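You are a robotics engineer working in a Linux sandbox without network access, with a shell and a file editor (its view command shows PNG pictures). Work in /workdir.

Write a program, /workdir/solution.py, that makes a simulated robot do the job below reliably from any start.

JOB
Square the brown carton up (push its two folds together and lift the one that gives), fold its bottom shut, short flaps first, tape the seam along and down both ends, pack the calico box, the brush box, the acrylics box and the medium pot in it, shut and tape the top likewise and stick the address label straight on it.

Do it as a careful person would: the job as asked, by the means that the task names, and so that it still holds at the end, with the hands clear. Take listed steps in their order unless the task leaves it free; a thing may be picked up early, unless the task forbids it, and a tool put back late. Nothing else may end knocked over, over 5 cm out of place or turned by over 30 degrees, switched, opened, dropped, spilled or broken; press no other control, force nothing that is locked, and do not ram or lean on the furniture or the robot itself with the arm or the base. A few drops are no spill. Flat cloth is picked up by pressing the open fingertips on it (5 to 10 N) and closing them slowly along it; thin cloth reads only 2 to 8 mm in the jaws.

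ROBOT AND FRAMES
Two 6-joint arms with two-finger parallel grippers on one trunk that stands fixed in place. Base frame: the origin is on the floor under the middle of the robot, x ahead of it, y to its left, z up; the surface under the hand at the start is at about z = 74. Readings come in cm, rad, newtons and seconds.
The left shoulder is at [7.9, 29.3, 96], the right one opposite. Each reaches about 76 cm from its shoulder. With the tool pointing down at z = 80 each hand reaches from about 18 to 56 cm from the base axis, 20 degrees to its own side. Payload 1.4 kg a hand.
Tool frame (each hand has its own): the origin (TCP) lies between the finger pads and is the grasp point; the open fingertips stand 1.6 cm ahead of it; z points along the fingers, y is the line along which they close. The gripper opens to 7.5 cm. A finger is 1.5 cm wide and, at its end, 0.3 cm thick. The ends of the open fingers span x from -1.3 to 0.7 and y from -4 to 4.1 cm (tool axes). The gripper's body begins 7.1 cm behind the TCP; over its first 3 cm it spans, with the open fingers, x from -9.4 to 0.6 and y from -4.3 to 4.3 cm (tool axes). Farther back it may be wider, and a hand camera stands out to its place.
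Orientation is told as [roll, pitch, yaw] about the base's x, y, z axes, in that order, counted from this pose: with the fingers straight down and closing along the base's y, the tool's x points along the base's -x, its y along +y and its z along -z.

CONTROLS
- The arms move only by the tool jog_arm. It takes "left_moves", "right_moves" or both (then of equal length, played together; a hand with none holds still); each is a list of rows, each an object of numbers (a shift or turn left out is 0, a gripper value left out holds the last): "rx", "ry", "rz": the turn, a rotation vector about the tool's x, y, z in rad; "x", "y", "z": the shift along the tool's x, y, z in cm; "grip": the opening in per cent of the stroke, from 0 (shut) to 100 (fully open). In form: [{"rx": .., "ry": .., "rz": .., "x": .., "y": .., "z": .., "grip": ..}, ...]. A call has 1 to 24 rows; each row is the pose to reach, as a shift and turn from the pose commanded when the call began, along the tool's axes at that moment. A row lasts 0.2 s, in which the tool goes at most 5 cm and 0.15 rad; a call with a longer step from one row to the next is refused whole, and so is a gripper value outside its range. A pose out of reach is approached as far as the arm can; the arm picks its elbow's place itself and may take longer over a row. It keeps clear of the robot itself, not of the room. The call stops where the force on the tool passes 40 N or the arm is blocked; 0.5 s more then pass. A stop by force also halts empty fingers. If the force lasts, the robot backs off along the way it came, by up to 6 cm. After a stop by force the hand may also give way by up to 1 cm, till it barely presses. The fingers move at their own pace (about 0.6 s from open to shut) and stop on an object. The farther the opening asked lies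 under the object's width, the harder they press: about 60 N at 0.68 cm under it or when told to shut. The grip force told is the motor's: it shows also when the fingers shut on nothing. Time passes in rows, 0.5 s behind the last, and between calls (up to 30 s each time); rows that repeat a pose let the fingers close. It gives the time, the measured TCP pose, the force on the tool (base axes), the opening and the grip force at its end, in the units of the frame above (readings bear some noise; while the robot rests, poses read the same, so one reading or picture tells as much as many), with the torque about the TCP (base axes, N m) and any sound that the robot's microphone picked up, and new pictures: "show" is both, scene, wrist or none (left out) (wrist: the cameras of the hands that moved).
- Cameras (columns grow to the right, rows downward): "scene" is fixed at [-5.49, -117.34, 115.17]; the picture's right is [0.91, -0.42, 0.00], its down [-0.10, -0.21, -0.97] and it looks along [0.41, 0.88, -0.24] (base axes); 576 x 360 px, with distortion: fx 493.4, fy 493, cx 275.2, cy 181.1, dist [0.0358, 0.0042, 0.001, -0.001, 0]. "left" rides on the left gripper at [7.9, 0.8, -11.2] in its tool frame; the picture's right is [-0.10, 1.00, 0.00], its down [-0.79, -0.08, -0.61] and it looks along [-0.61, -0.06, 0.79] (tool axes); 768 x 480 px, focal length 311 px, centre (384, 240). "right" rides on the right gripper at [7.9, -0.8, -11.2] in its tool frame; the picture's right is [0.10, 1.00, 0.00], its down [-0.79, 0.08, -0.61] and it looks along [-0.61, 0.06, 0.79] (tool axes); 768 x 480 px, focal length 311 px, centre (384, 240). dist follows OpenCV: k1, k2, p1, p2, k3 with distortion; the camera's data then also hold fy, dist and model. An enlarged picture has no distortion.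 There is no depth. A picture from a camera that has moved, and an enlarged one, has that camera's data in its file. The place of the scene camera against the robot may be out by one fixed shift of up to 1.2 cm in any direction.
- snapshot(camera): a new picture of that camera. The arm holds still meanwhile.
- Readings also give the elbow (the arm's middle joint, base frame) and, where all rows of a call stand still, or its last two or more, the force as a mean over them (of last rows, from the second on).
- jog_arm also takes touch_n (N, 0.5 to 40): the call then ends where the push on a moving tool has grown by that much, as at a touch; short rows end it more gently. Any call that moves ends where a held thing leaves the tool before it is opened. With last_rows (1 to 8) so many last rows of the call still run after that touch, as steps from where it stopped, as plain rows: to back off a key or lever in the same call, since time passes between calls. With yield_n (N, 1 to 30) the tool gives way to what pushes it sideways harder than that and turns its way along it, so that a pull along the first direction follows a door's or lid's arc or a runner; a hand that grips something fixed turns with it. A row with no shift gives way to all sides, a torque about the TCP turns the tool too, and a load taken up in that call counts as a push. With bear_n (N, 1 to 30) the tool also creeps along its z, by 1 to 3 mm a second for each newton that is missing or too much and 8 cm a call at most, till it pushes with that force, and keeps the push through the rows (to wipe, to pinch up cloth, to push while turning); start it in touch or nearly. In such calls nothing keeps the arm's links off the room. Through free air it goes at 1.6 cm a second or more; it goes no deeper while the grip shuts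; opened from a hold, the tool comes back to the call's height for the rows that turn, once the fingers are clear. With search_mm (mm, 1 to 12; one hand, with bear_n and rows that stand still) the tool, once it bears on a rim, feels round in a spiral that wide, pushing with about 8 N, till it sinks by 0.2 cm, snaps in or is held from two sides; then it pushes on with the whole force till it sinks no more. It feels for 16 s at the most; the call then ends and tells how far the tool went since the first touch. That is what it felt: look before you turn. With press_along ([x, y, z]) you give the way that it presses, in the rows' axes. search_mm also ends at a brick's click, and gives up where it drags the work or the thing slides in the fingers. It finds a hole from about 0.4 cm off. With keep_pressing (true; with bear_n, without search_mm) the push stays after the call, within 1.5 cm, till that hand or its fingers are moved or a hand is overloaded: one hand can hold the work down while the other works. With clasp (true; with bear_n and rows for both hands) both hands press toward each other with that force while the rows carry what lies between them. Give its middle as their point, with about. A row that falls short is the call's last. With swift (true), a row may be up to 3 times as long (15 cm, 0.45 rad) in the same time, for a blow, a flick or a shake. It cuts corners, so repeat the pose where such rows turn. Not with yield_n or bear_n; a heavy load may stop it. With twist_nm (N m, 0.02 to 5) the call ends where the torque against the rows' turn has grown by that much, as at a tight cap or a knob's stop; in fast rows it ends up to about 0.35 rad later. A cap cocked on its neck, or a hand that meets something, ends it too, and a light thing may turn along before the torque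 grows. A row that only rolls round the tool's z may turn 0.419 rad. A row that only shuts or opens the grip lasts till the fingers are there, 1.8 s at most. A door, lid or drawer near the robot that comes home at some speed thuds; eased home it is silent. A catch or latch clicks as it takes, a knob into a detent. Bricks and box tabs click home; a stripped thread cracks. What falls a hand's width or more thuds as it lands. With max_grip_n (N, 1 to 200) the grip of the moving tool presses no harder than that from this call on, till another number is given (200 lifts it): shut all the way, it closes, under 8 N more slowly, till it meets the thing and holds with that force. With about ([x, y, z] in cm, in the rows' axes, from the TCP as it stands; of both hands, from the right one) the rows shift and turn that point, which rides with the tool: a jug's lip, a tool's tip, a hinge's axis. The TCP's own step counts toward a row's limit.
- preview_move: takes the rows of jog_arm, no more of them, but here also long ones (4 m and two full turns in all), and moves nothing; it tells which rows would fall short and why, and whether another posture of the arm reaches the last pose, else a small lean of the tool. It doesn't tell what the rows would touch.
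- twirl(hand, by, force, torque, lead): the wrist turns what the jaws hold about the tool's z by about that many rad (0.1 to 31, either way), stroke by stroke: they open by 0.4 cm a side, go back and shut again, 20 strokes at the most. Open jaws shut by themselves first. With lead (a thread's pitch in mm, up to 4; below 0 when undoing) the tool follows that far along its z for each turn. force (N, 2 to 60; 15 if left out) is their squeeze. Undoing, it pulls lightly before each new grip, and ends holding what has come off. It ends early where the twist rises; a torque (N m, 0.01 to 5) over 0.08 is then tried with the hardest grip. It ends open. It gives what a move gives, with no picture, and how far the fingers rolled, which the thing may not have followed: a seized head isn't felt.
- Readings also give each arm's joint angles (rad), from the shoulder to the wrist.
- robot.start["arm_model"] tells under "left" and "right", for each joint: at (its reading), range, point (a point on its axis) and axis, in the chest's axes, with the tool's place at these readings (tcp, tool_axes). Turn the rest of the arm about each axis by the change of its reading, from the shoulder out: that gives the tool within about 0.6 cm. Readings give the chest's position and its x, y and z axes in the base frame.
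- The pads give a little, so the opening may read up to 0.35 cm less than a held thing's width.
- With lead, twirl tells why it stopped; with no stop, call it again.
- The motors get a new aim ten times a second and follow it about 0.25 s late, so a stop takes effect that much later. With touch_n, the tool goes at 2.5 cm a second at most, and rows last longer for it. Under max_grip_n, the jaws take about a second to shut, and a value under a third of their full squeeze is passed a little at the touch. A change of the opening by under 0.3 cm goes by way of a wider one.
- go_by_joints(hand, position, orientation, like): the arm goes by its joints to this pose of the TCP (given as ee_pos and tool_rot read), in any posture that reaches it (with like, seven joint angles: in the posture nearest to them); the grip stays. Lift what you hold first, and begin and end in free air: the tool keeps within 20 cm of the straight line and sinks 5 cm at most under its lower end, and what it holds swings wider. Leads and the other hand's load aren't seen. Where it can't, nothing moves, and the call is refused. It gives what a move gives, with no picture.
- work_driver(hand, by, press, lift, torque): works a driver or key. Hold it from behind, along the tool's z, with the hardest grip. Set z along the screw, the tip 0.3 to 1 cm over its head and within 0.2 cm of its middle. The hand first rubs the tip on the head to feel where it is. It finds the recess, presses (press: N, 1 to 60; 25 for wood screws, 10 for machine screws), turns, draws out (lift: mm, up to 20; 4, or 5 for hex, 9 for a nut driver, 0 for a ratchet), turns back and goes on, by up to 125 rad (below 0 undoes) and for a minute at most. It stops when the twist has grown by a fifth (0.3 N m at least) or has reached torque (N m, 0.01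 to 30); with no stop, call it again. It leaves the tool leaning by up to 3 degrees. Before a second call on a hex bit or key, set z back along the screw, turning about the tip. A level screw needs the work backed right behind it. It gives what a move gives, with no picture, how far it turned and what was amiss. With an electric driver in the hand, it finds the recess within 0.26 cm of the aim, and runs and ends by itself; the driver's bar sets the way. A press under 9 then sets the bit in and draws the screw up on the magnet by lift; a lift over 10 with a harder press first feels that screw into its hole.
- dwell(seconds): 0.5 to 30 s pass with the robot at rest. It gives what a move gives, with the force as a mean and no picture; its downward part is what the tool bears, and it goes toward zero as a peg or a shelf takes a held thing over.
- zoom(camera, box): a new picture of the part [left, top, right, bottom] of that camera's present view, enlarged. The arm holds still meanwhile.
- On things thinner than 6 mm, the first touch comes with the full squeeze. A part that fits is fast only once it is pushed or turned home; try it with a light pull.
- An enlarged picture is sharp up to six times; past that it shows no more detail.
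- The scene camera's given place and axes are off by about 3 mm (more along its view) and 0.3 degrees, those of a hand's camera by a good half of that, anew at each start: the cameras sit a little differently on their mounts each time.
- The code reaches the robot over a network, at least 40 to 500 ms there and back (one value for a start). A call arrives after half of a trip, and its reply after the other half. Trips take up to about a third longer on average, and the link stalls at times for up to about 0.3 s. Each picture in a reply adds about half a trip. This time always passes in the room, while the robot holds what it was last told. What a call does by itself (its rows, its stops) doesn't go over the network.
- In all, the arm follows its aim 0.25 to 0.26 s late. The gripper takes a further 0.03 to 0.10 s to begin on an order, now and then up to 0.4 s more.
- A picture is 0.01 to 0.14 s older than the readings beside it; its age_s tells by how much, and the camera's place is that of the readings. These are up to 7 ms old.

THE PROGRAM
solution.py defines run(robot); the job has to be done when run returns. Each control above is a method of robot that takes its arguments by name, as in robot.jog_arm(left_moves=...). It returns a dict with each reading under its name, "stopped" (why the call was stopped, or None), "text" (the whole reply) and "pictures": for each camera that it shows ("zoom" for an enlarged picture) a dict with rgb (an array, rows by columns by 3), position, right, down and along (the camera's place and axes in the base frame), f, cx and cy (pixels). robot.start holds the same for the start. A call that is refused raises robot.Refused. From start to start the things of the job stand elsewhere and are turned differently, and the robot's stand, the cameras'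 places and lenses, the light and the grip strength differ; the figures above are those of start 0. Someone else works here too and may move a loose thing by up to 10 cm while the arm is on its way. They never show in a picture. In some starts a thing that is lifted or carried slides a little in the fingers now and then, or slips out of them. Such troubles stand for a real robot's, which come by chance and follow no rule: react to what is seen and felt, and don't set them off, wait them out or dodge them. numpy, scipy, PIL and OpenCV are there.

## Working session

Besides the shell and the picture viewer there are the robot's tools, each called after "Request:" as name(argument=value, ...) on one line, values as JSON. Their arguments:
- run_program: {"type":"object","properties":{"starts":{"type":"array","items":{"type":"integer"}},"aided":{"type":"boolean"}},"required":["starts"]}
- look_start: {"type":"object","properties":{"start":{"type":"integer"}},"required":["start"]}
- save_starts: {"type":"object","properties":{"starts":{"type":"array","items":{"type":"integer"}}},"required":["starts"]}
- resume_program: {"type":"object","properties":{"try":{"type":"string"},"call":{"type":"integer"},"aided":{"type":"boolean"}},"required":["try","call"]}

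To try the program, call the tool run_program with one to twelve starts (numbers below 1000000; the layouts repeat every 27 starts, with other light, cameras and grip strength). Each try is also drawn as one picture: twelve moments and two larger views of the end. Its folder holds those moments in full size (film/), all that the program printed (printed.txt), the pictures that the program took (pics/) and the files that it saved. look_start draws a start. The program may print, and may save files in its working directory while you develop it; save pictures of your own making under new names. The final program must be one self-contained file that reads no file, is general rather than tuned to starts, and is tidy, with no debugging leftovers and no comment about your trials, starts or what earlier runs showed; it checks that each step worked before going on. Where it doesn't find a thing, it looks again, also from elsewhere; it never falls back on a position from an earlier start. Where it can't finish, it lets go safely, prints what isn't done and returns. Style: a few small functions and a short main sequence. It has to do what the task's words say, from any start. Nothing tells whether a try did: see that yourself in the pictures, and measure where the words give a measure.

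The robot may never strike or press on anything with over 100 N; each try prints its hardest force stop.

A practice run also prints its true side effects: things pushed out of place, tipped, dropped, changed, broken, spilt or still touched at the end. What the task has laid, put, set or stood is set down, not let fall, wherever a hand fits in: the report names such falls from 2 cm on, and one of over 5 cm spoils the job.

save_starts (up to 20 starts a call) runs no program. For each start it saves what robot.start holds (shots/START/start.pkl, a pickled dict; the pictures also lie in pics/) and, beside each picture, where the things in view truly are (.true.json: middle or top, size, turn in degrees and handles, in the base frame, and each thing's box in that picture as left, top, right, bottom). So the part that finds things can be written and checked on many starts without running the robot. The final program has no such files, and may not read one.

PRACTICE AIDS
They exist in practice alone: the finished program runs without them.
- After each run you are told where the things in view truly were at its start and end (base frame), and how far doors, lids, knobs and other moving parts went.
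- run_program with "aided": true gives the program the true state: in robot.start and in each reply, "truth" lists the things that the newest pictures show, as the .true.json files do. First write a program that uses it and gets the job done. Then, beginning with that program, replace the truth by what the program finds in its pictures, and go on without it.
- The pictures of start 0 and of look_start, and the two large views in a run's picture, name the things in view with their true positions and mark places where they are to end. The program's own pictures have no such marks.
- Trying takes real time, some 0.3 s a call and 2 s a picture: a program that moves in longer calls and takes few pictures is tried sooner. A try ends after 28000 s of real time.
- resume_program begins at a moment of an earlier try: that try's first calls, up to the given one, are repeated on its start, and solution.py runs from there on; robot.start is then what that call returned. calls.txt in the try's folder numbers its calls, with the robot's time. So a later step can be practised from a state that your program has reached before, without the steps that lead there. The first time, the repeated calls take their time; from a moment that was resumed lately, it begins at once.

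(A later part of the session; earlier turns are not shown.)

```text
truly, at the start (base frame, cm): brown carton middle [47.9, -12.1, 74.2], turned -74.0 degrees; calico box middle [39.8, 4.5, 75.8], turned 20.0 degrees; brown carton inside top [43.8, -13.2, 81.8], turned -74.0 degrees; brush box middle [38.9, 25.7, 75.0], turned -47.0 degrees; acrylics box middle [34.2, 15.8, 75.7], turned 18.0 degrees; medium pot middle [27.4, 26.7, 75.9], turned 160.0 degrees; address label middle [53.3, 22.9, 81.5], turned -71.0 degrees; brown carton left bottom flap middle [39.0, -11.0, 74.8], turned to 0.0 degrees (shut 90.0, open 0.0); brown carton front bottom flap middle [39.6, -14.4, 74.2], turned to 0.0 degrees (shut 90.0, open 0.0); brown carton left wall middle [46.9, -8.7, 74.8], turned to 2.0 degrees (shut 90.0, open 0.0); brown carton back bottom flap middle [43.7, -28.8, 75.1], turned to 0.0 degrees (shut 90.0, open 0.0); label feeder middle [56.9, 24.1, 77.7], turned -71.0 degrees; brown carton left top flap middle [54.8, -6.4, 74.8], turned to 0.0 degrees (shut 90.0, open 0.0); brown carton right bottom flap middle [45.1, -32.1, 74.4], turned to -0.0 degrees (shut 90.0, open 0.0); brown carton back wall middle [52.0, -26.5, 75.1], turned to 178.0 degrees (shut 90.0, open 0.0); brown carton front top flap middle [56.2, -9.7, 74.2], turned to 0.0 degrees (shut 90.0, open 0.0)
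truly, at the end (base frame, cm): brown carton middle [53.3, -10.7, 79.0], turned -37.0 degrees; address label middle [49.8, -11.9, 84.0], turned -125.0 degrees; brown carton back top flap middle [46.2, -19.7, 83.8], turned to 89.9 degrees (shut 90.0, open 0.0); brown carton back wall middle [43.9, -22.8, 79.0], turned to 88.9 degrees (shut 90.0, open 0.0); brown brush pot middle [19.8, 59.4, 80.2], turned -45.0 degrees; brown carton left top flap middle [42.7, -12.3, 83.4], turned to 89.9 degrees (shut 90.0, open 0.0); brown carton right top flap middle [54.5, -21.1, 83.4], turned to 89.9 degrees (shut 90.0, open 0.0); brown carton back bottom flap middle [46.2, -19.7, 74.2], turned to 90.0 degrees (shut 90.0, open 0.0); brown carton left wall middle [39.7, -10.0, 79.0], turned to 91.1 degrees (shut 90.0, open 0.0); brown carton front top flap middle [51.0, -13.7, 83.8], turned to 90.2 degrees (shut 90.0, open 0.0); brown carton right wall middle [57.5, -23.4, 79.0], turned to 91.1 degrees (shut 90.0, open 0.0); label feeder middle [56.9, 24.1, 77.7], turned -71.0 degrees
truly, parts that move: brown carton left bottom flap turns from 90 (shut) to 0 (open) degrees: 0 at the start, 0 to 107 on the way, 89.7 at the end; brown carton front bottom flap turns from 90 (shut) to 0 (open) degrees: 0 at the start, -0.6 to 90.3 on the way, 90 at the end; brown carton left wall turns from 90 (shut) to 0 (open) degrees: 2 at the start, 2 to 135 on the way, 91.1 at the end; brown carton back bottom flap turns from 90 (shut) to 0 (open) degrees: 0 at the start, -1.3 to 90.3 on the way, 90 at the end; brown carton left top flap turns from 90 (shut) to 0 (open) degrees: 0 at the start, 0 to 107.5 on the way, 89.9 at the end; brown carton right bottom flap turns from 90 (shut) to 0 (open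) degrees: -0 at the start, -0 to 120.6 on the way, 89.7 at the end; brown carton back wall turns from 90 (shut) to 0 (open) degrees: 178 at the start, 45 to 178 on the way, 88.9 at the end; brown carton front top flap turns from 90 (shut) to 0 (open) degrees: 0 at the start, -1.5 to 90.3 on the way, 90.2 at the end

start 155: the program ran to its end; ended at 859 s after 309 calls; force stops 0; side effects: none; picture: runs/118_start155/film.png
truly, at the start (base frame, cm): calico box middle [43.7, -6.7, 75.8], turned 16.0 degrees; brown carton inside top [47.4, -23.8, 81.8], turned -74.0 degrees; brush box middle [41.8, 0.1, 75.0], turned 16.0 degrees; acrylics box middle [35.9, 6.2, 75.7], turned 16.0 degrees; medium pot middle [43.7, 17.7, 75.9], turned -92.0 degrees; address label middle [59.6, 4.1, 81.5], turned -74.0 degrees; used flat brush middle [25.1, 47.0, 84.6], turned -45.0 degrees; used round brush middle [24.1, 46.7, 84.1], turned -45.0 degrees; used filbert brush middle [25.2, 48.2, 83.6], turned -45.0 degrees; brown brush pot middle [23.3, 48.8, 80.2], turned -45.0 degrees; brown carton left bottom flap middle [42.5, -21.6, 74.8], turned to 0.0 degrees (shut 90.0, open 0.0); brown carton front bottom flap middle [43.1, -25.0, 74.2], turned to 0.0 degrees (shut 90.0, open 0.0); brown carton left wall middle [50.4, -19.3, 74.8], turned to 2.0 degrees (shut 90.0, open 0.0); brown carton back bottom flap middle [47.2, -39.5, 75.1], turned to 0.0 degrees (shut 90.0, open 0.0); brown carton right bottom flap middle [48.6, -42.7, 74.4], turned to -0.0 degrees (shut 90.0, open 0.0); brown carton back wall middle [55.5, -37.1, 75.1], turned to 178.0 degrees (shut 90.0, open 0.0)
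truly, at the end (base frame, cm): brown carton middle [39.1, -19.8, 86.4], turned -41.0 degrees; brown carton inside top [44.1, -14.0, 90.6], turned -41.0 degrees; brush box middle [51.7, 13.6, 75.0], turned 16.0 degrees; acrylics box middle [35.9, 6.2, 75.7], turned 16.0 degrees; address label middle [59.6, 4.1, 81.5], turned -74.0 degrees; used round brush middle [24.1, 46.7, 84.1], turned -45.0 degrees; used flat brush middle [25.1, 47.0, 84.6], turned -45.0 degrees; used filbert brush middle [25.2, 48.2, 83.6], turned -45.0 degrees; brown carton front bottom flap middle [41.0, -17.6, 93.6], turned to 51.5 degrees (shut 90.0, open 0.0); brown brush pot middle [23.3, 48.8, 80.2], turned -45.0 degrees; brown carton right bottom flap middle [49.7, -18.8, 91.0], turned to 87.0 degrees (shut 90.0, open 0.0); brown carton left bottom flap middle [38.5, -9.2, 91.0], turned to 87.1 degrees (shut 90.0, open 0.0); brown carton front top flap middle [39.1, -19.8, 77.8], turned to 1.2 degrees (shut 90.0, open 0.0); brown carton right wall middle [52.6, -21.3, 86.4], turned to 89.9 degrees (shut 90.0, open 0.0); brown carton back bottom flap middle [47.1, -10.4, 93.6], turned to 50.8 degrees (shut 90.0, open 0.0); brown carton left wall middle [35.6, -6.7, 86.4], turned to 89.9 degrees (shut 90.0, open 0.0)
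truly, parts that move: brown carton left bottom flap turns from 90 (shut) to 0 (open) degrees: 0 at the start, 0 to 109.3 on the way, 87.1 at the end; brown carton front bottom flap turns from 90 (shut) to 0 (open) degrees: 0 at the start, 0 to 90.3 on the way, 51.5 at the end; brown carton left wall turns from 90 (shut) to 0 (open) degrees: 2 at the start, 2 to 135 on the way, 89.9 at the end; brown carton back bottom flap turns from 90 (shut) to 0 (open) degrees: 0 at the start, -1.3 to 87.9 on the way, 50.8 at the end; brown carton right bottom flap turns from 90 (shut) to 0 (open) degrees: -0 at the start, -0 to 116.6 on the way, 87 at the end; brown carton back wall turns from 90 (shut) to 0 (open) degrees: 178 at the start, 45 to 178 on the way, 90.1 at the end; brown carton left top flap turns from 90 (shut) to 0 (open) degrees: 0 at the start, -1.4 to 0 on the way, -1.2 at the end; brown carton front top flap turns from 90 (shut) to 0 (open) degrees: 0 at the start, 0 to 5.5 on the way, 1.2 at the end

start 156: the program ran to its end; ended at 1588 s after 587 calls; force stops 0; side effects: none; picture: runs/118_start156/film.png
truly, at the start (base frame, cm): calico box middle [48.5, -4.5, 75.8], turned 14.0 degrees; brown carton inside top [51.6, -24.9, 81.8], turned -101.0 degrees; brush box middle [38.9, -0.8, 75.0], turned 51.0 degrees; acrylics box middle [40.0, 19.8, 75.7], turned 151.0 degrees; medium pot middle [49.1, 13.1, 75.9], turned 107.0 degrees; address label middle [58.5, 6.9, 81.5], turned -76.0 degrees; brown carton front bottom flap middle [47.2, -24.0, 74.2], turned to 0.0 degrees (shut 90.0, open 0.0); brown carton left bottom flap middle [48.3, -20.6, 74.8], turned to 0.0 degrees (shut 90.0, open 0.0); brown carton back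 bottom flap middle [44.3, -38.7, 75.1], turned to 0.0 degrees (shut 90.0, open 0.0); brown carton right bottom flap middle [44.0, -42.2, 74.4], turned to -0.0 degrees (shut 90.0, open 0.0); brown carton left wall middle [56.4, -22.2, 74.8], turned to 2.0 degrees (shut 90.0, open 0.0); brown carton back wall middle [52.8, -40.4, 75.1], turned to 178.0 degrees (shut 90.0, open 0.0); label feeder middle [62.1, 7.8, 77.7], turned -76.0 degrees; brown carton right wall middle [52.1, -43.9, 74.4], turned to 2.0 degrees (shut 90.0, open 0.0); brown carton left top flap middle [64.5, -23.8, 74.8], turned to 0.0 degrees (shut 90.0, open 0.0); brown carton front top flap middle [64.2, -27.3, 74.2], turned to 0.0 degrees (shut 90.0, open 0.0)
truly, at the end (base frame, cm): brown carton middle [52.8, -11.0, 79.0], turned -41.0 degrees; address label middle [49.9, -11.9, 84.0], turned -130.0 degrees; used round brush middle [24.1, 46.7, 84.1], turned -45.0 degrees; used flat brush middle [25.1, 47.0, 84.6], turned -45.0 degrees; brown brush pot middle [23.3, 48.8, 80.2], turned -45.0 degrees; brown carton back top flap middle [45.1, -19.6, 83.8], turned to 89.9 degrees (shut 90.0, open 0.0); brown carton back wall middle [42.6, -22.5, 79.0], turned to 89.4 degrees (shut 90.0, open 0.0); brown carton right top flap middle [53.3, -21.5, 83.4], turned to 89.8 degrees (shut 90.0, open 0.0); brown carton front top flap middle [50.3, -13.9, 83.8], turned to 90.1 degrees (shut 90.0, open 0.0); brown carton back bottom flap middle [45.1, -19.6, 74.2], turned to 90.0 degrees (shut 90.0, open 0.0); brown carton left wall middle [39.2, -9.4, 79.0], turned to 90.6 degrees (shut 90.0, open 0.0); brown carton right wall middle [56.2, -24.0, 79.0], turned to 90.6 degrees (shut 90.0, open 0.0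)
truly, parts that move: brown carton front bottom flap turns from 90 (shut) to 0 (open) degrees: 0 at the start, -0.8 to 90.3 on the way, 90 at the end; brown carton left bottom flap turns from 90 (shut) to 0 (open) degrees: 0 at the start, -6.5 to 107.6 on the way, 89.7 at the end; brown carton back bottom flap turns from 90 (shut) to 0 (open) degrees: 0 at the start, 0 to 90.3 on the way, 90 at the end; brown carton right bottom flap turns from 90 (shut) to 0 (open) degrees: -0 at the start, -0 to 121.1 on the way, 89.7 at the end; brown carton left wall turns from 90 (shut) to 0 (open) degrees: 2 at the start, 2 to 135 on the way, 90.6 at the end; brown carton back wall turns from 90 (shut) to 0 (open) degrees: 178 at the start, 45 to 178 on the way, 89.4 at the end; brown carton right wall turns from 90 (shut) to 0 (open) degrees: 2 at the start, 2 to 135 on the way, 90.6 at the end; brown carton left top flap turns from 90 (shut) to 0 (open) degrees: 0 at the start, 0 to 111.4 on the way, 89.8 at the end
```

```bash
cd /workdir; ./ms 118 170
```

```text
## runs/118_start132
tape 58,56,58,57,55,54,53,53,50,48,55,58,11,11,50,45,41
strip 2 [22, 26, 23]
strip 2 [18, 19, 22]
strip 3 [26, 29, 29]
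Mishap: the acrylics box is no longer where it was.
   at [363] pack_goods>pack>bring_near>carry>take
tape 60,63,60,60,64,68,69,69,60,59,57,55,13,12,26,27,25
[561] find stuck  FAILED s0.09 50.0,-12.8,-40.0  err -4.6,-24.2,-33.0 
label False -1.5,4.0 0.0
label True -2.2,4.6 1.0
end 612 calls 1422 s real 1950 cpu 98
## runs/118_start133
tape 59,58,58,78,79,79,82,78,71,67,63,62,10,9,44,41,43
strip 2 [33, 32, 33]
strip 3 [33, 33, 34]
tape 56,56,56,75,78,79,79,78,69,69,66,61,19,15,31,30,31
[469] find stuck  FAILED s0.00 48.9,-12.1,-41.7  err -4.2,-26.6,-33.7 
label False -1.5,4.0 0.0
label True -1.9,3.8 -0.8
end 513 calls 1257 s real 1810 cpu 71
## runs/118_start135
   [43] !! stopped in row 12 (left hand): the force on the tool passed its limit at 40 N
   [177] !! stopped in row 4 (left hand): blocked
tape 58,60,57,58,68,69,71,73,73,69,63,64,11,8,64,60,61
strip 2 [29, 34, 36]
strip 3 [34, 37, 37]
   [335] !! heard: thud, thud
Mishap: the medium pot is not in the fingers.
   at [335] pack_goods>pack>bring_near>carry>put_down>swing>send>_check>check_load
[345] find medium FAILED s0.00 36.6,2.3,0.4  err -56.8,12.4,1.4 
[347] find medium FAILED s0.00 36.6,2.3,0.4  err -56.8,12.4,1.4 
[347] find medium FAILED s0.00 36.6,2.3,0.4  err -56.8,12.4,1.4 
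[349] find medium FAILED s0.00 36.6,2.3,0.4  err -56.8,12.4,1.4 
[349] find medium FAILED s0.00 36.6,2.3,0.4  err -56.8,12.4,1.4 
[349] find medium FAILED s0.00 36.6,2.3,0.4  err -56.8,12.4,1.4 
[351] find medium FAILED s0.00 36.6,2.3,0.4  err -56.8,12.4,1.4 
[353] find medium FAILED s0.00 36.6,2.3,0.4  err -56.8,12.4,1.4 
[353] find medium FAILED s0.00 36.6,2.3,0.4  err -56.8,12.4,1.4 
[355] find medium FAILED s0.00 36.6,2.3,0.4  err -56.8,12.4,1.4 
[357] find medium FAILED s0.00 36.6,2.3,0.4  err -56.8,12.4,1.4 
[357] find medium FAILED s0.00 36.6,2.3,0.4  err -56.8,12.4,1.4 
[359] find medium FAILED s0.00 36.6,2.3,0.4  err -56.8,12.4,1.4 
[359] find medium FAILED s0.00 36.6,2.3,0.4  err -56.8,12.4,1.4 
[359] find medium FAILED s0.00 36.6,2.3,0.4  err -56.8,12.4,1.4 
[361] find medium FAILED s0.00 36.6,2.3,0.4  err -56.8,12.4,1.4 
[363] find medium FAILED s0.00 36.6,2.3,0.4  err -56.8,12.4,1.4 
[363] find medium FAILED s0.00 36.6,2.3,0.4  err -56.8,12.4,1.4 
Mishap: the medium pot is not to be found.
   at [363] pack_goods>pack>locate
[373] find medium FAILED s0.00 36.6,2.3,0.4  err -56.8,12.4,1.4 
[375] find medium FAILED s0.00 36.6,2.3,0.4  err -56.8,12.4,1.4 
[375] find medium FAILED s0.00 36.6,2.3,0.4  err -56.8,12.4,1.4 
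[377] find medium FAILED s0.00 36.6,2.3,0.4  err -56.8,12.4,1.4 
[377] find medium FAILED s0.00 36.6,2.3,0.4  err -56.8,12.4,1.4 
[377] find medium FAILED s0.00 36.6,2.3,0.4  err -56.8,12.4,1.4 
[379] find medium FAILED s0.00 36.6,2.3,0.4  err -56.8,12.4,1.4 
[381] find medium FAILED s0.00 36.6,2.3,0.4  err -56.8,12.4,1.4 
[381] find medium FAILED s0.00 36.6,2.3,0.4  err -56.8,12.4,1.4 
[383] find medium FAILED s0.00 36.6,2.3,0.4  err -56.8,12.4,1.4 
[385] find medium FAILED s0.00 36.6,2.3,0.4  err -56.8,12.4,1.4 
[385] find medium FAILED s0.00 36.6,2.3,0.4  err -56.8,12.4,1.4 
[387] find medium FAILED s0.00 36.6,2.3,0.4  err -56.8,12.4,1.4 
[387] find medium FAILED s0.00 36.6,2.3,0.4  err -56.8,12.4,1.4 
[387] find medium FAILED s0.00 36.6,2.3,0.4  err -56.8,12.4,1.4 
[389] find medium FAILED s0.00 36.6,2.3,0.4  err -56.8,12.4,1.4 
[391] find medium FAILED s0.00 36.6,2.3,0.4  err -56.8,12.4,1.4 
[391] find medium FAILED s0.00 36.6,2.3,0.4  err -56.8,12.4,1.4 
Mishap: the medium pot is not to be found.
   at [391] pack_goods>pack>locate
[401] find medium FAILED s0.00 36.6,2.3,0.4  err -56.8,12.4,1.4 
[403] find medium FAILED s0.00 36.6,2.3,0.4  err -56.8,12.4,1.4 
[403] find medium FAILED s0.00 36.6,2.3,0.4  err -56.8,12.4,1.4 
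[405] find medium FAILED s0.00 36.6,2.3,0.4  err -56.8,12.4,1.4 
[405] find medium FAILED s0.00 36.6,2.3,0.4  err -56.8,12.4,1.4 
[405] find medium FAILED s0.00 36.6,2.3,0.4  err -56.8,12.4,1.4 
[407] find medium FAILED s0.00 36.6,2.3,0.4  err -56.8,12.4,1.4 
[409] find medium FAILED s0.00 36.6,2.3,0.4  err -56.8,12.4,1.4 
[409] find medium FAILED s0.00 36.6,2.3,0.4  err -56.8,12.4,1.4 
[411] find medium FAILED s0.00 36.6,2.3,0.4  err -56.8,12.4,1.4 
[413] find medium FAILED s0.00 36.6,2.3,0.4  err -56.8,12.4,1.4 
[413] find medium FAILED s0.00 36.6,2.3,0.4  err -56.8,12.4,1.4 
[415] find medium FAILED s0.00 36.6,2.3,0.4  err -56.8,12.4,1.4 
[415] find medium FAILED s0.00 36.6,2.3,0.4  err -56.8,12.4,1.4 
[415] find medium FAILED s0.00 36.6,2.3,0.4  err -56.8,12.4,1.4 
[417] find medium FAILED s0.00 36.6,2.3,0.4  err -56.8,12.4,1.4 
[419] find medium FAILED s0.00 36.6,2.3,0.4  err -56.8,12.4,1.4 
[419] find medium FAILED s0.00 36.6,2.3,0.4  err -56.8,12.4,1.4 
Mishap: the medium pot is not to be found.
   at [419] pack_goods>pack>locate
[429] find medium FAILED s0.00 36.6,2.3,0.4  err -56.8,12.4,1.4 
[431] find medium FAILED s0.00 36.6,2.3,0.4  err -56.8,12.4,1.4 
[431] find medium FAILED s0.00 36.6,2.3,0.4  err -56.8,12.4,1.4 
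[433] find medium FAILED s0.00 36.6,2.3,0.4  err -56.8,12.4,1.4 
[433] find medium FAILED s0.00 36.6,2.3,0.4  err -56.8,12.4,1.4 
[433] find medium FAILED s0.00 36.6,2.3,0.4  err -56.8,12.4,1.4 
[435] find medium FAILED s0.00 36.6,2.3,0.4  err -56.8,12.4,1.4 
[437] find medium FAILED s0.00 36.6,2.3,0.4  err -56.8,12.4,1.4 
[437] find medium FAILED s0.00 36.6,2.3,0.4  err -56.8,12.4,1.4 
[439] find medium FAILED s0.00 36.6,2.3,0.4  err -56.8,12.4,1.4 
[441] find medium FAILED s0.00 36.6,2.3,0.4  err -56.8,12.4,1.4 
[441] find medium FAILED s0.00 36.6,2.3,0.4  err -56.8,12.4,1.4 
[443] find medium FAILED s0.00 36.6,2.3,0.4  err -56.8,12.4,1.4 
[443] find medium FAILED s0.00 36.6,2.3,0.4  err -56.8,12.4,1.4 
[443] find medium FAILED s0.00 36.6,2.3,0.4  err -56.8,12.4,1.4 
[445] find medium FAILED s0.00 36.6,2.3,0.4  err -56.8,12.4,1.4 
[447] find medium FAILED s0.00 36.6,2.3,0.4  err -56.8,12.4,1.4 
[447] find medium FAILED s0.00 36.6,2.3,0.4  err -56.8,12.4,1.4 
Mishap: the medium pot is not to be found.
   at [447] pack_goods>pack>locate
[457] find medium FAILED s0.00 36.6,2.3,0.4  err -56.8,12.4,1.4 
[459] find medium FAILED s0.00 36.6,2.3,0.4  err -56.8,12.4,1.4 
[459] find medium FAILED s0.00 36.6,2.3,0.4  err -56.8,12.4,1.4 
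[461] find medium FAILED s0.00 36.6,2.3,0.4  err -56.8,12.4,1.4 
[461] find medium FAILED s0.00 36.6,2.3,0.4  err -56.8,12.4,1.4 
[461] find medium FAILED s0.00 36.6,2.3,0.4  err -56.8,12.4,1.4 
[463] find medium FAILED s0.00 36.6,2.3,0.4  err -56.8,12.4,1.4 
[465] find medium FAILED s0.00 36.6,2.3,0.4  err -56.8,12.4,1.4 
[465] find medium FAILED s0.00 36.6,2.3,0.4  err -56.8,12.4,1.4 
[467] find medium FAILED s0.00 36.6,2.3,0.4  err -56.8,12.4,1.4 
[469] find medium FAILED s0.00 36.6,2.3,0.4  err -56.8,12.4,1.4 
[469] find medium FAILED s0.00 36.6,2.3,0.4  err -56.8,12.4,1.4 
[471] find medium FAILED s0.00 36.6,2.3,0.4  err -56.8,12.4,1.4 
[471] find medium FAILED s0.00 36.6,2.3,0.4  err -56.8,12.4,1.4 
[471] find medium FAILED s0.00 36.6,2.3,0.4  err -56.8,12.4,1.4 
[473] find medium FAILED s0.00 36.6,2.3,0.4  err -56.8,12.4,1.4 
[475] find medium FAILED s0.00 36.6,2.3,0.4  err -56.8,12.4,1.4 
[475] find medium FAILED s0.00 36.6,2.3,0.4  err -56.8,12.4,1.4 
Mishap: the medium pot is not to be found.
   at [475] pack_goods>pack>locate
GAVE UP pack
end 479 calls 1300 s real 1739 cpu 112
## runs/118_start136
tape 53,59,64,68,73,76,77,68,70,70,69,66,11,9,54,56,53
strip 2 [37, 29, 38]
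strip 3 [35, 39, 36]
   [435] !! stopped in row 4 (left hand): blocked
   (+1)
tape 60,55,53,55,58,79,81,81,82,84,70,66,17,15,34,36,30
[466] find stuck  FAILED s0.01 49.4,-12.5,-39.2  err 3.6,-28.4,-72.2 
label False -1.5,4.0 0.0
label True -1.7,3.3 1.0
end 513 calls 1199 s real 1785 cpu 73
## runs/118_start137
tape 57,55,56,54,54,52,52,55,57,62,54,53,23,11,55,51,51
strip 2 [36, 39, 40]
strip 3 [37, 37, 39]
tape 54,54,55,54,62,63,65,68,70,61,61,59,3,15,35,34,34
Mishap: the tape does not cover the seam and both ends.
   at [448] close_carton
tape 54,54,54,53,53,52,51,56,59,63,64,55,2,15,36,37,35
   [514] !! stopped in row 9 (left hand): blocked
   (+2)
tape 55,53,53,52,51,50,51,53,55,54,56,56,26,17,37,37,35
[544] find stuck  FAILED s0.00 50.7,-14.9,-34.4  err 2.3,-38.9,-69.4 
label False -1.5,4.0 0.0
label True -2.1,4.4 0.9
end 574 calls 1342 s real 1871 cpu 96
## runs/118_start138
   [57] !! stopped in row 10 (left hand): blocked
Mishap: the tape gun is not in the fingers.
   at [89] close_carton>ready_gun>carry>put_down>move>send>_check>check_load
   [129] !! stopped in row 3 (left hand): blocked
Mishap: the tape gun is not in the fingers.
   at [161] close_carton>run_tape>move>send>_check>check_load
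tape 37,54,27,34,87,69,64,14,31,33,29,41,1,1,2,1,2
tape 56,55,55,64,66,68,69,73,65,63,64,66,12,11,52,47,50
strip 2 [30, 34, 36]
strip 3 [34, 36, 36]
   [334] !! the right forearm leant on something, up to 8 N
   (+2)
   [419] !! heard: thud
Mishap: the medium pot is not in the fingers.
   at [419] pack_goods>pack>lower_in>swing>send>_check>check_load
   [533] !! stopped in row 4 (left hand): blocked
   (+1)
tape 54,54,53,63,66,67,70,71,65,64,64,61,12,11,34,34,32
[562] find stuck  FAILED s0.33 50.4,-13.4,-36.3  err -5.1,-27.0,-52.3 
label False -1.5,4.0 0.0
label True -2.0,4.1 0.2
end 606 calls 1494 s real 1935 cpu 104
## runs/118_start142
Mishap: the right flap springs open again.
   at [121] close_carton>fold_flaps>fold_long_flaps
tape 57,58,56,74,75,78,76,77,69,67,69,68,10,9,63,64,64
strip 2 [43, 40, 47]
strip 3 [32, 39, 31]
Mishap: the calico box is no longer where it was.
   at [277] pack_goods>pack>take
   [316] !! stopped in row 2 (right hand): the force on the tool passed its limit at 40 N
   [456] !! left meet the robot's body; short by 0.4 cm
   (+1)
Mishap: the flaps are not held shut.
   at [466] close_carton>fold_flaps>fold_long_flaps>held_shut
tape 31,31,37,41,65,67,58,43,32,20,28,28,0,11,2,1,30
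tape 51,50,67,71,72,71,76,68,63,64,66,65,20,17,36,35,33
[558] find stuck  FAILED s0.00 49.8,-10.7,-35.8  err -10.1,-19.1,-48.8 
label False -1.5,4.0 0.0
label True -1.2,3.8 -1.1
end 602 calls 1441 s real 1781 cpu 102
## runs/118_start144
   [130] !! stopped in row 10 (left hand): blocked
   (+1)
tape 57,57,56,66,68,69,72,69,65,66,65,64,10,9,65,63,67
strip 2 [43, 43, 42]
strip 3 [37, 40, 42]
[351] find carton FAILED s0.53 46.6,-15.2,-42.0,89.1 2,3,-1,13 err 0,-.4,.2,-2.1 91 F -1 1 -1 -1
Mishap: the medium pot is out of reach.
   at [377] pack_goods>pack
   [425] !! stopped in row 7 (left hand): blocked
   (+2)
   [446] !! left meet the robot's body; short by 0.9 cm
   (+35)
Mishap: out of reach, approached as far as the arm can: row 1 (row 1: the arm would meet the robot's body; short by 0.9 cm.
   at [517] close_carton>fold_flaps>fold_long_flaps>crease_long_flap>move
   [535] !! left meet the robot's body; short by 0.6 cm
   (+38)
Mishap: out of reach, approached as far as the arm can: row 1 (row 1: the arm would meet the robot's body; short by 0.9 cm.
   at [612] close_carton>fold_flaps>fold_long_flaps>crease_long_flap>move
   [630] !! left meet the robot's body; short by 0.3 cm
   (+34)
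Mishap: out of reach, approached as far as the arm can: row 1 (row 1: the arm would meet the robot's body; short by 0.9 cm.
   at [699] close_carton>fold_flaps>fold_long_flaps>crease_long_flap>move
   [717] !! left meet the robot's body; short by 0.3 cm
   (+49)
Mishap: out of reach, approached as far as the arm can: row 1 (row 1: the arm would meet the robot's body; short by 0.7 cm.
   at [816] close_carton>fold_flaps>fold_long_flaps>crease_long_flap>move
   [845] !! left meet the robot's body; short by 0.5 cm
   (+40)
Mishap: out of reach, approached as far as the arm can: row 1 (row 1: the arm would meet the robot's body; short by 0.8 cm.
   at [926] close_carton>fold_flaps>fold_long_flaps>crease_long_flap>move
   [944] !! left meet the robot's body; short by 0.4 cm
   (+38)
Mishap: out of reach, approached as far as the arm can: row 1 (row 1: the arm would meet the robot's body; short by 0.8 cm.
   at [1021] close_carton>fold_flaps>fold_long_flaps>crease_long_flap>move
GAVE UP top
end 1026 calls 1850 s real 2318 cpu 127
## runs/118_start148
tape 50,51,49,51,70,69,71,74,74,68,65,63,11,13,58,47,44
strip 2 [37, 33, 32]
strip 3 [34, 37, 33]
tape 49,48,48,56,60,60,62,65,61,60,59,58,23,21,39,39,33
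[499] find stuck  FAILED s0.00 49.1,-13.3,-37.1  err -9.6,-22.5,-62.1 
label False -1.5,4.0 0.0
label True -2.2,3.3 -1.4
end 548 calls 1448 s real 1743 cpu 80
## runs/118_start151
tape 54,55,53,53,67,66,70,75,75,66,64,65,19,13,56,53,53
strip 2 [31, 32, 32]
strip 3 [30, 32, 33]
Mishap: the brush box is not in the fingers.
   at [266] pack_goods>pack>lower_in>swing>send>_check>check_load
Mishap: the medium pot is out of reach.
   at [340] pack_goods>pack
   [476] !! heard: thud
Mishap: the tape gun is not in the fingers.
   at [476] close_carton>run_tape>swing>send>_check>check_load
tape 53,53,53,51,51,50,50,53,52,51,56,63,34,35,37,36,33
[494] find stuck  FAILED s0.26 49.9,-12.5,-35.0  err -3.4,-35.4,-54.0 
label False -1.5,4.0 0.0
label True -2.1,4.5 1.1
[525] find tape g FAILED s0.00 59.7,-50.2,37.3   
[528] find tape g FAILED s0.56 59.7,-50.2,37.3   
[528] find tape g FAILED s0.00 59.7,-50.2,37.3   
Mishap: the tape gun is out of reach.
   at [531] put_gun_back>swivel_needed
Mishap: the tape gun is out of reach.
   at [541] put_gun_back>swivel_needed
Mishap: the tape gun is out of reach.
   at [551] put_gun_back>swivel_needed
Mishap: the tape gun is out of reach.
   at [561] put_gun_back>swivel_needed
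Mishap: the tape gun is out of reach.
   at [571] put_gun_back>swivel_needed
Mishap: the tape gun is out of reach.
   at [581] put_gun_back>swivel_needed
GAVE UP back
end 585 calls 1549 s real 1861 cpu 112
## runs/118_start155
   [194] !! heard: thud
Mishap: the tape gun slipped out of the fingers.
   at [201] close_carton>run_tape
tape 23,39,30,31,62,57,56,32,30,30,24,28,0,0,3,2,2
[228] find tape g FAILED s0.01 58.0,-28.8,41.7   
   [232] !! stopped in row 11 (right hand): blocked
Mishap: stopped in row 11 (right hand): the arm was blocked; the commanded pose is now the measured one.
   at [232] close_carton>ready_gun>swivel_gun>visit>travel>swing
tape 24,36,41,32,78,96,92,42,35,36,27,38,1,1,0,1,2
Mishap: the tape gun is out of reach.
   at [251] close_carton>ready_gun>swivel_needed
tape 27,35,40,32,78,91,92,34,38,24,28,34,1,2,1,1,2
Mishap: the tape gun is out of reach.
   at [269] close_carton>ready_gun>swivel_needed
tape 25,34,42,31,75,91,82,37,34,31,24,38,0,0,1,2,2
Mishap: the tape gun is out of reach.
   at [287] close_carton>ready_gun>swivel_needed
tape 25,34,40,33,73,93,91,43,31,29,24,36,1,0,1,1,2
Mishap: the tape gun is out of reach.
   at [305] close_carton>ready_gun>swivel_needed
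GAVE UP bottom
end 309 calls 859 s real 1147 cpu 102
## runs/118_start156
tape 61,61,57,63,68,69,71,74,74,68,67,67,13,12,65,57,57
strip 2 [22, 23, 33]
strip 3 [35, 36, 38]
Mishap: the acrylics box is not in the fingers.
   at [346] pack_goods>pack>bring_near>carry>put_down>swing>send>_check>check_load
   [451] !! left meet the robot's body; short by 0.5 cm
   (+1)
tape 58,58,56,68,74,76,77,78,68,66,65,61,17,16,33,28,28
[535] find stuck  FAILED s0.52 49.4,-12.7,-40.5  err -9.1,-19.6,-54.5 
label False -1.5,4.0 0.0
label True -1.6,4.9 0.3
end 587 calls 1588 s real 1974 cpu 91
```

```bash
cd /workdir && cp -r src bak/src_118; sed -i 's/$/ /;s/ $//' ms; cat ms; ./lg 118:155 186 236 170 | grep -v "^tape"; ./lg 118:151 470 480 170;  ./lg 118:151 524 533 170; ls runs/118_start155/v | sed -n '25,60p' | tr '\n' ' '
```

```text
#!/bin/bash
# ./ms run : mishaps of each start of a run
cd /workdir; for d in runs/${1}_start*; do echo "## $d"; grep -E "Mishap|  at \[|EXC|GAVE|^label|^tape|^strip|FAILED|^end|!!" $d/out.txt | grep -v 'heard: [rs]' | sed -E 's/ hand out of reach: row [0-9]+ .row [0-9]+://; s/ and [0-9.]+ rad.//; s/ .hand on something outside.//' | awk '{k=$0; gsub(/[0-9.]/,"",k); if(k==p&&k~/!!/){n++}else{if(n)print "   (+"n")"; n=0; print}; p=k}' | cut -c1-${2:-130}; done
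[186] find tape g  s0.79 57.1,-49.0,41.7  err -.1,-.5,-1.3
[190] find tape g  s0.77 57.2,-48.9,41.6  err -.1,-.4,-.4
[199] 24.0,4.0,10.0 r d.6,.1,0 F-2,-3,1 | C-.7,.4 y-1 W90 F 87 51 ? 52 <thud>
Mishap: the tape gun slipped out of the fingers.
   at [201] close_carton>run_tape
[209] find carton  s0.88 43.8,-16.3,-53.3,86.6 89,95,88,65 err .2,-.8,.3,-3.4 90 F 87 51 87 52
[211] find carton  s0.92 43.9,-15.8,-52.5,89.2 91,102,90,59 err .4,-.3,1.1,-.8 90 F 87 51 87 52
[216] find carton  s0.72 43.6,-15.6,-53.2,91.9 85,53,85,50 err .0,-.1,.3,1.9 90 F 87 51 87 52
[219] pinch 0.29 l d.3,.1,-.5 F3,0,-2 | C.4,-.2 y0 W90 F 88 56 87 52
[221] dragged l d0,0,-.1 F7,1,-3 | C0,-.5 y0 W90 F 87 53 87 52
[226] find carton  s0.93 44.6,-14.2,-39.9,90.0 89,53,89,54 err .3,-.3,.9,.1 90 F 87 51 87 52
[228] find tape g FAILED s0.01 58.0,-28.8,41.7
[230] find tape g  s0.61 73.8,-43.5,-127.1
   [232] !! stopped in row 11 (right hand): blocked (hand on something outside)
Mishap: stopped in row 11 (right hand): the arm was blocked (hand on something outside); the commanded pose is now the measured one.
   at [232] close_carton>ready_gun>swivel_gun>visit>travel>swing
[471] -15.8,-5.0,28.0 r d-.6,-.5,-1.5 F-4,-9,9 | C1.1,-.3 y2
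[475] 24.0,4.0,10.0 r d.5,.3,-1.3 F-1,-1,5 | C1.1,-.3 y2 W91 F 90 90 ? 90 <snap>
Mishap: the tape gun is not in the fingers. <thud>
   at [476] close_carton>run_tape>swing>send>_check>check_load
[525] find tape g FAILED s0.00 59.7,-50.2,37.3
[528] find tape g FAILED s0.56 59.7,-50.2,37.3
[528] find tape g FAILED s0.00 59.7,-50.2,37.3
[531] find tape g  s0.85 86.2,-38.2,146.2
Mishap: the tape gun is out of reach.
   at [531] put_gun_back>swivel_needed
021_sv12.jpg 021_sv12.pkl 021_sv13.jpg 021_sv13.pkl 021_sv14.jpg 021_sv14.pkl 021_sv15.jpg 021_sv15.pkl 023_fcal.jpg 023_fcal.pkl 026_fcal.jpg 026_fcal.pkl 029_fcal.jpg 029_fcal.pkl 039_fcal.jpg 039_fcal.pkl 041_fbru.jpg 041_fbru.pkl 043_fbru.jpg 043_fbru.pkl 047_fbru.jpg 047_fbru.pkl 056_fbru.jpg 056_fbru.pkl 058_fcar.jpg 058_fcar.pkl 064_fcar.jpg 064_fcar.pkl 071_fcar.jpg 071_fcar.pkl 080_fcar.jpg 080_fcar.pkl 092_fcar.jpg 092_fcar.pkl 102_fcar.jpg 102_fcar.pkl 
```

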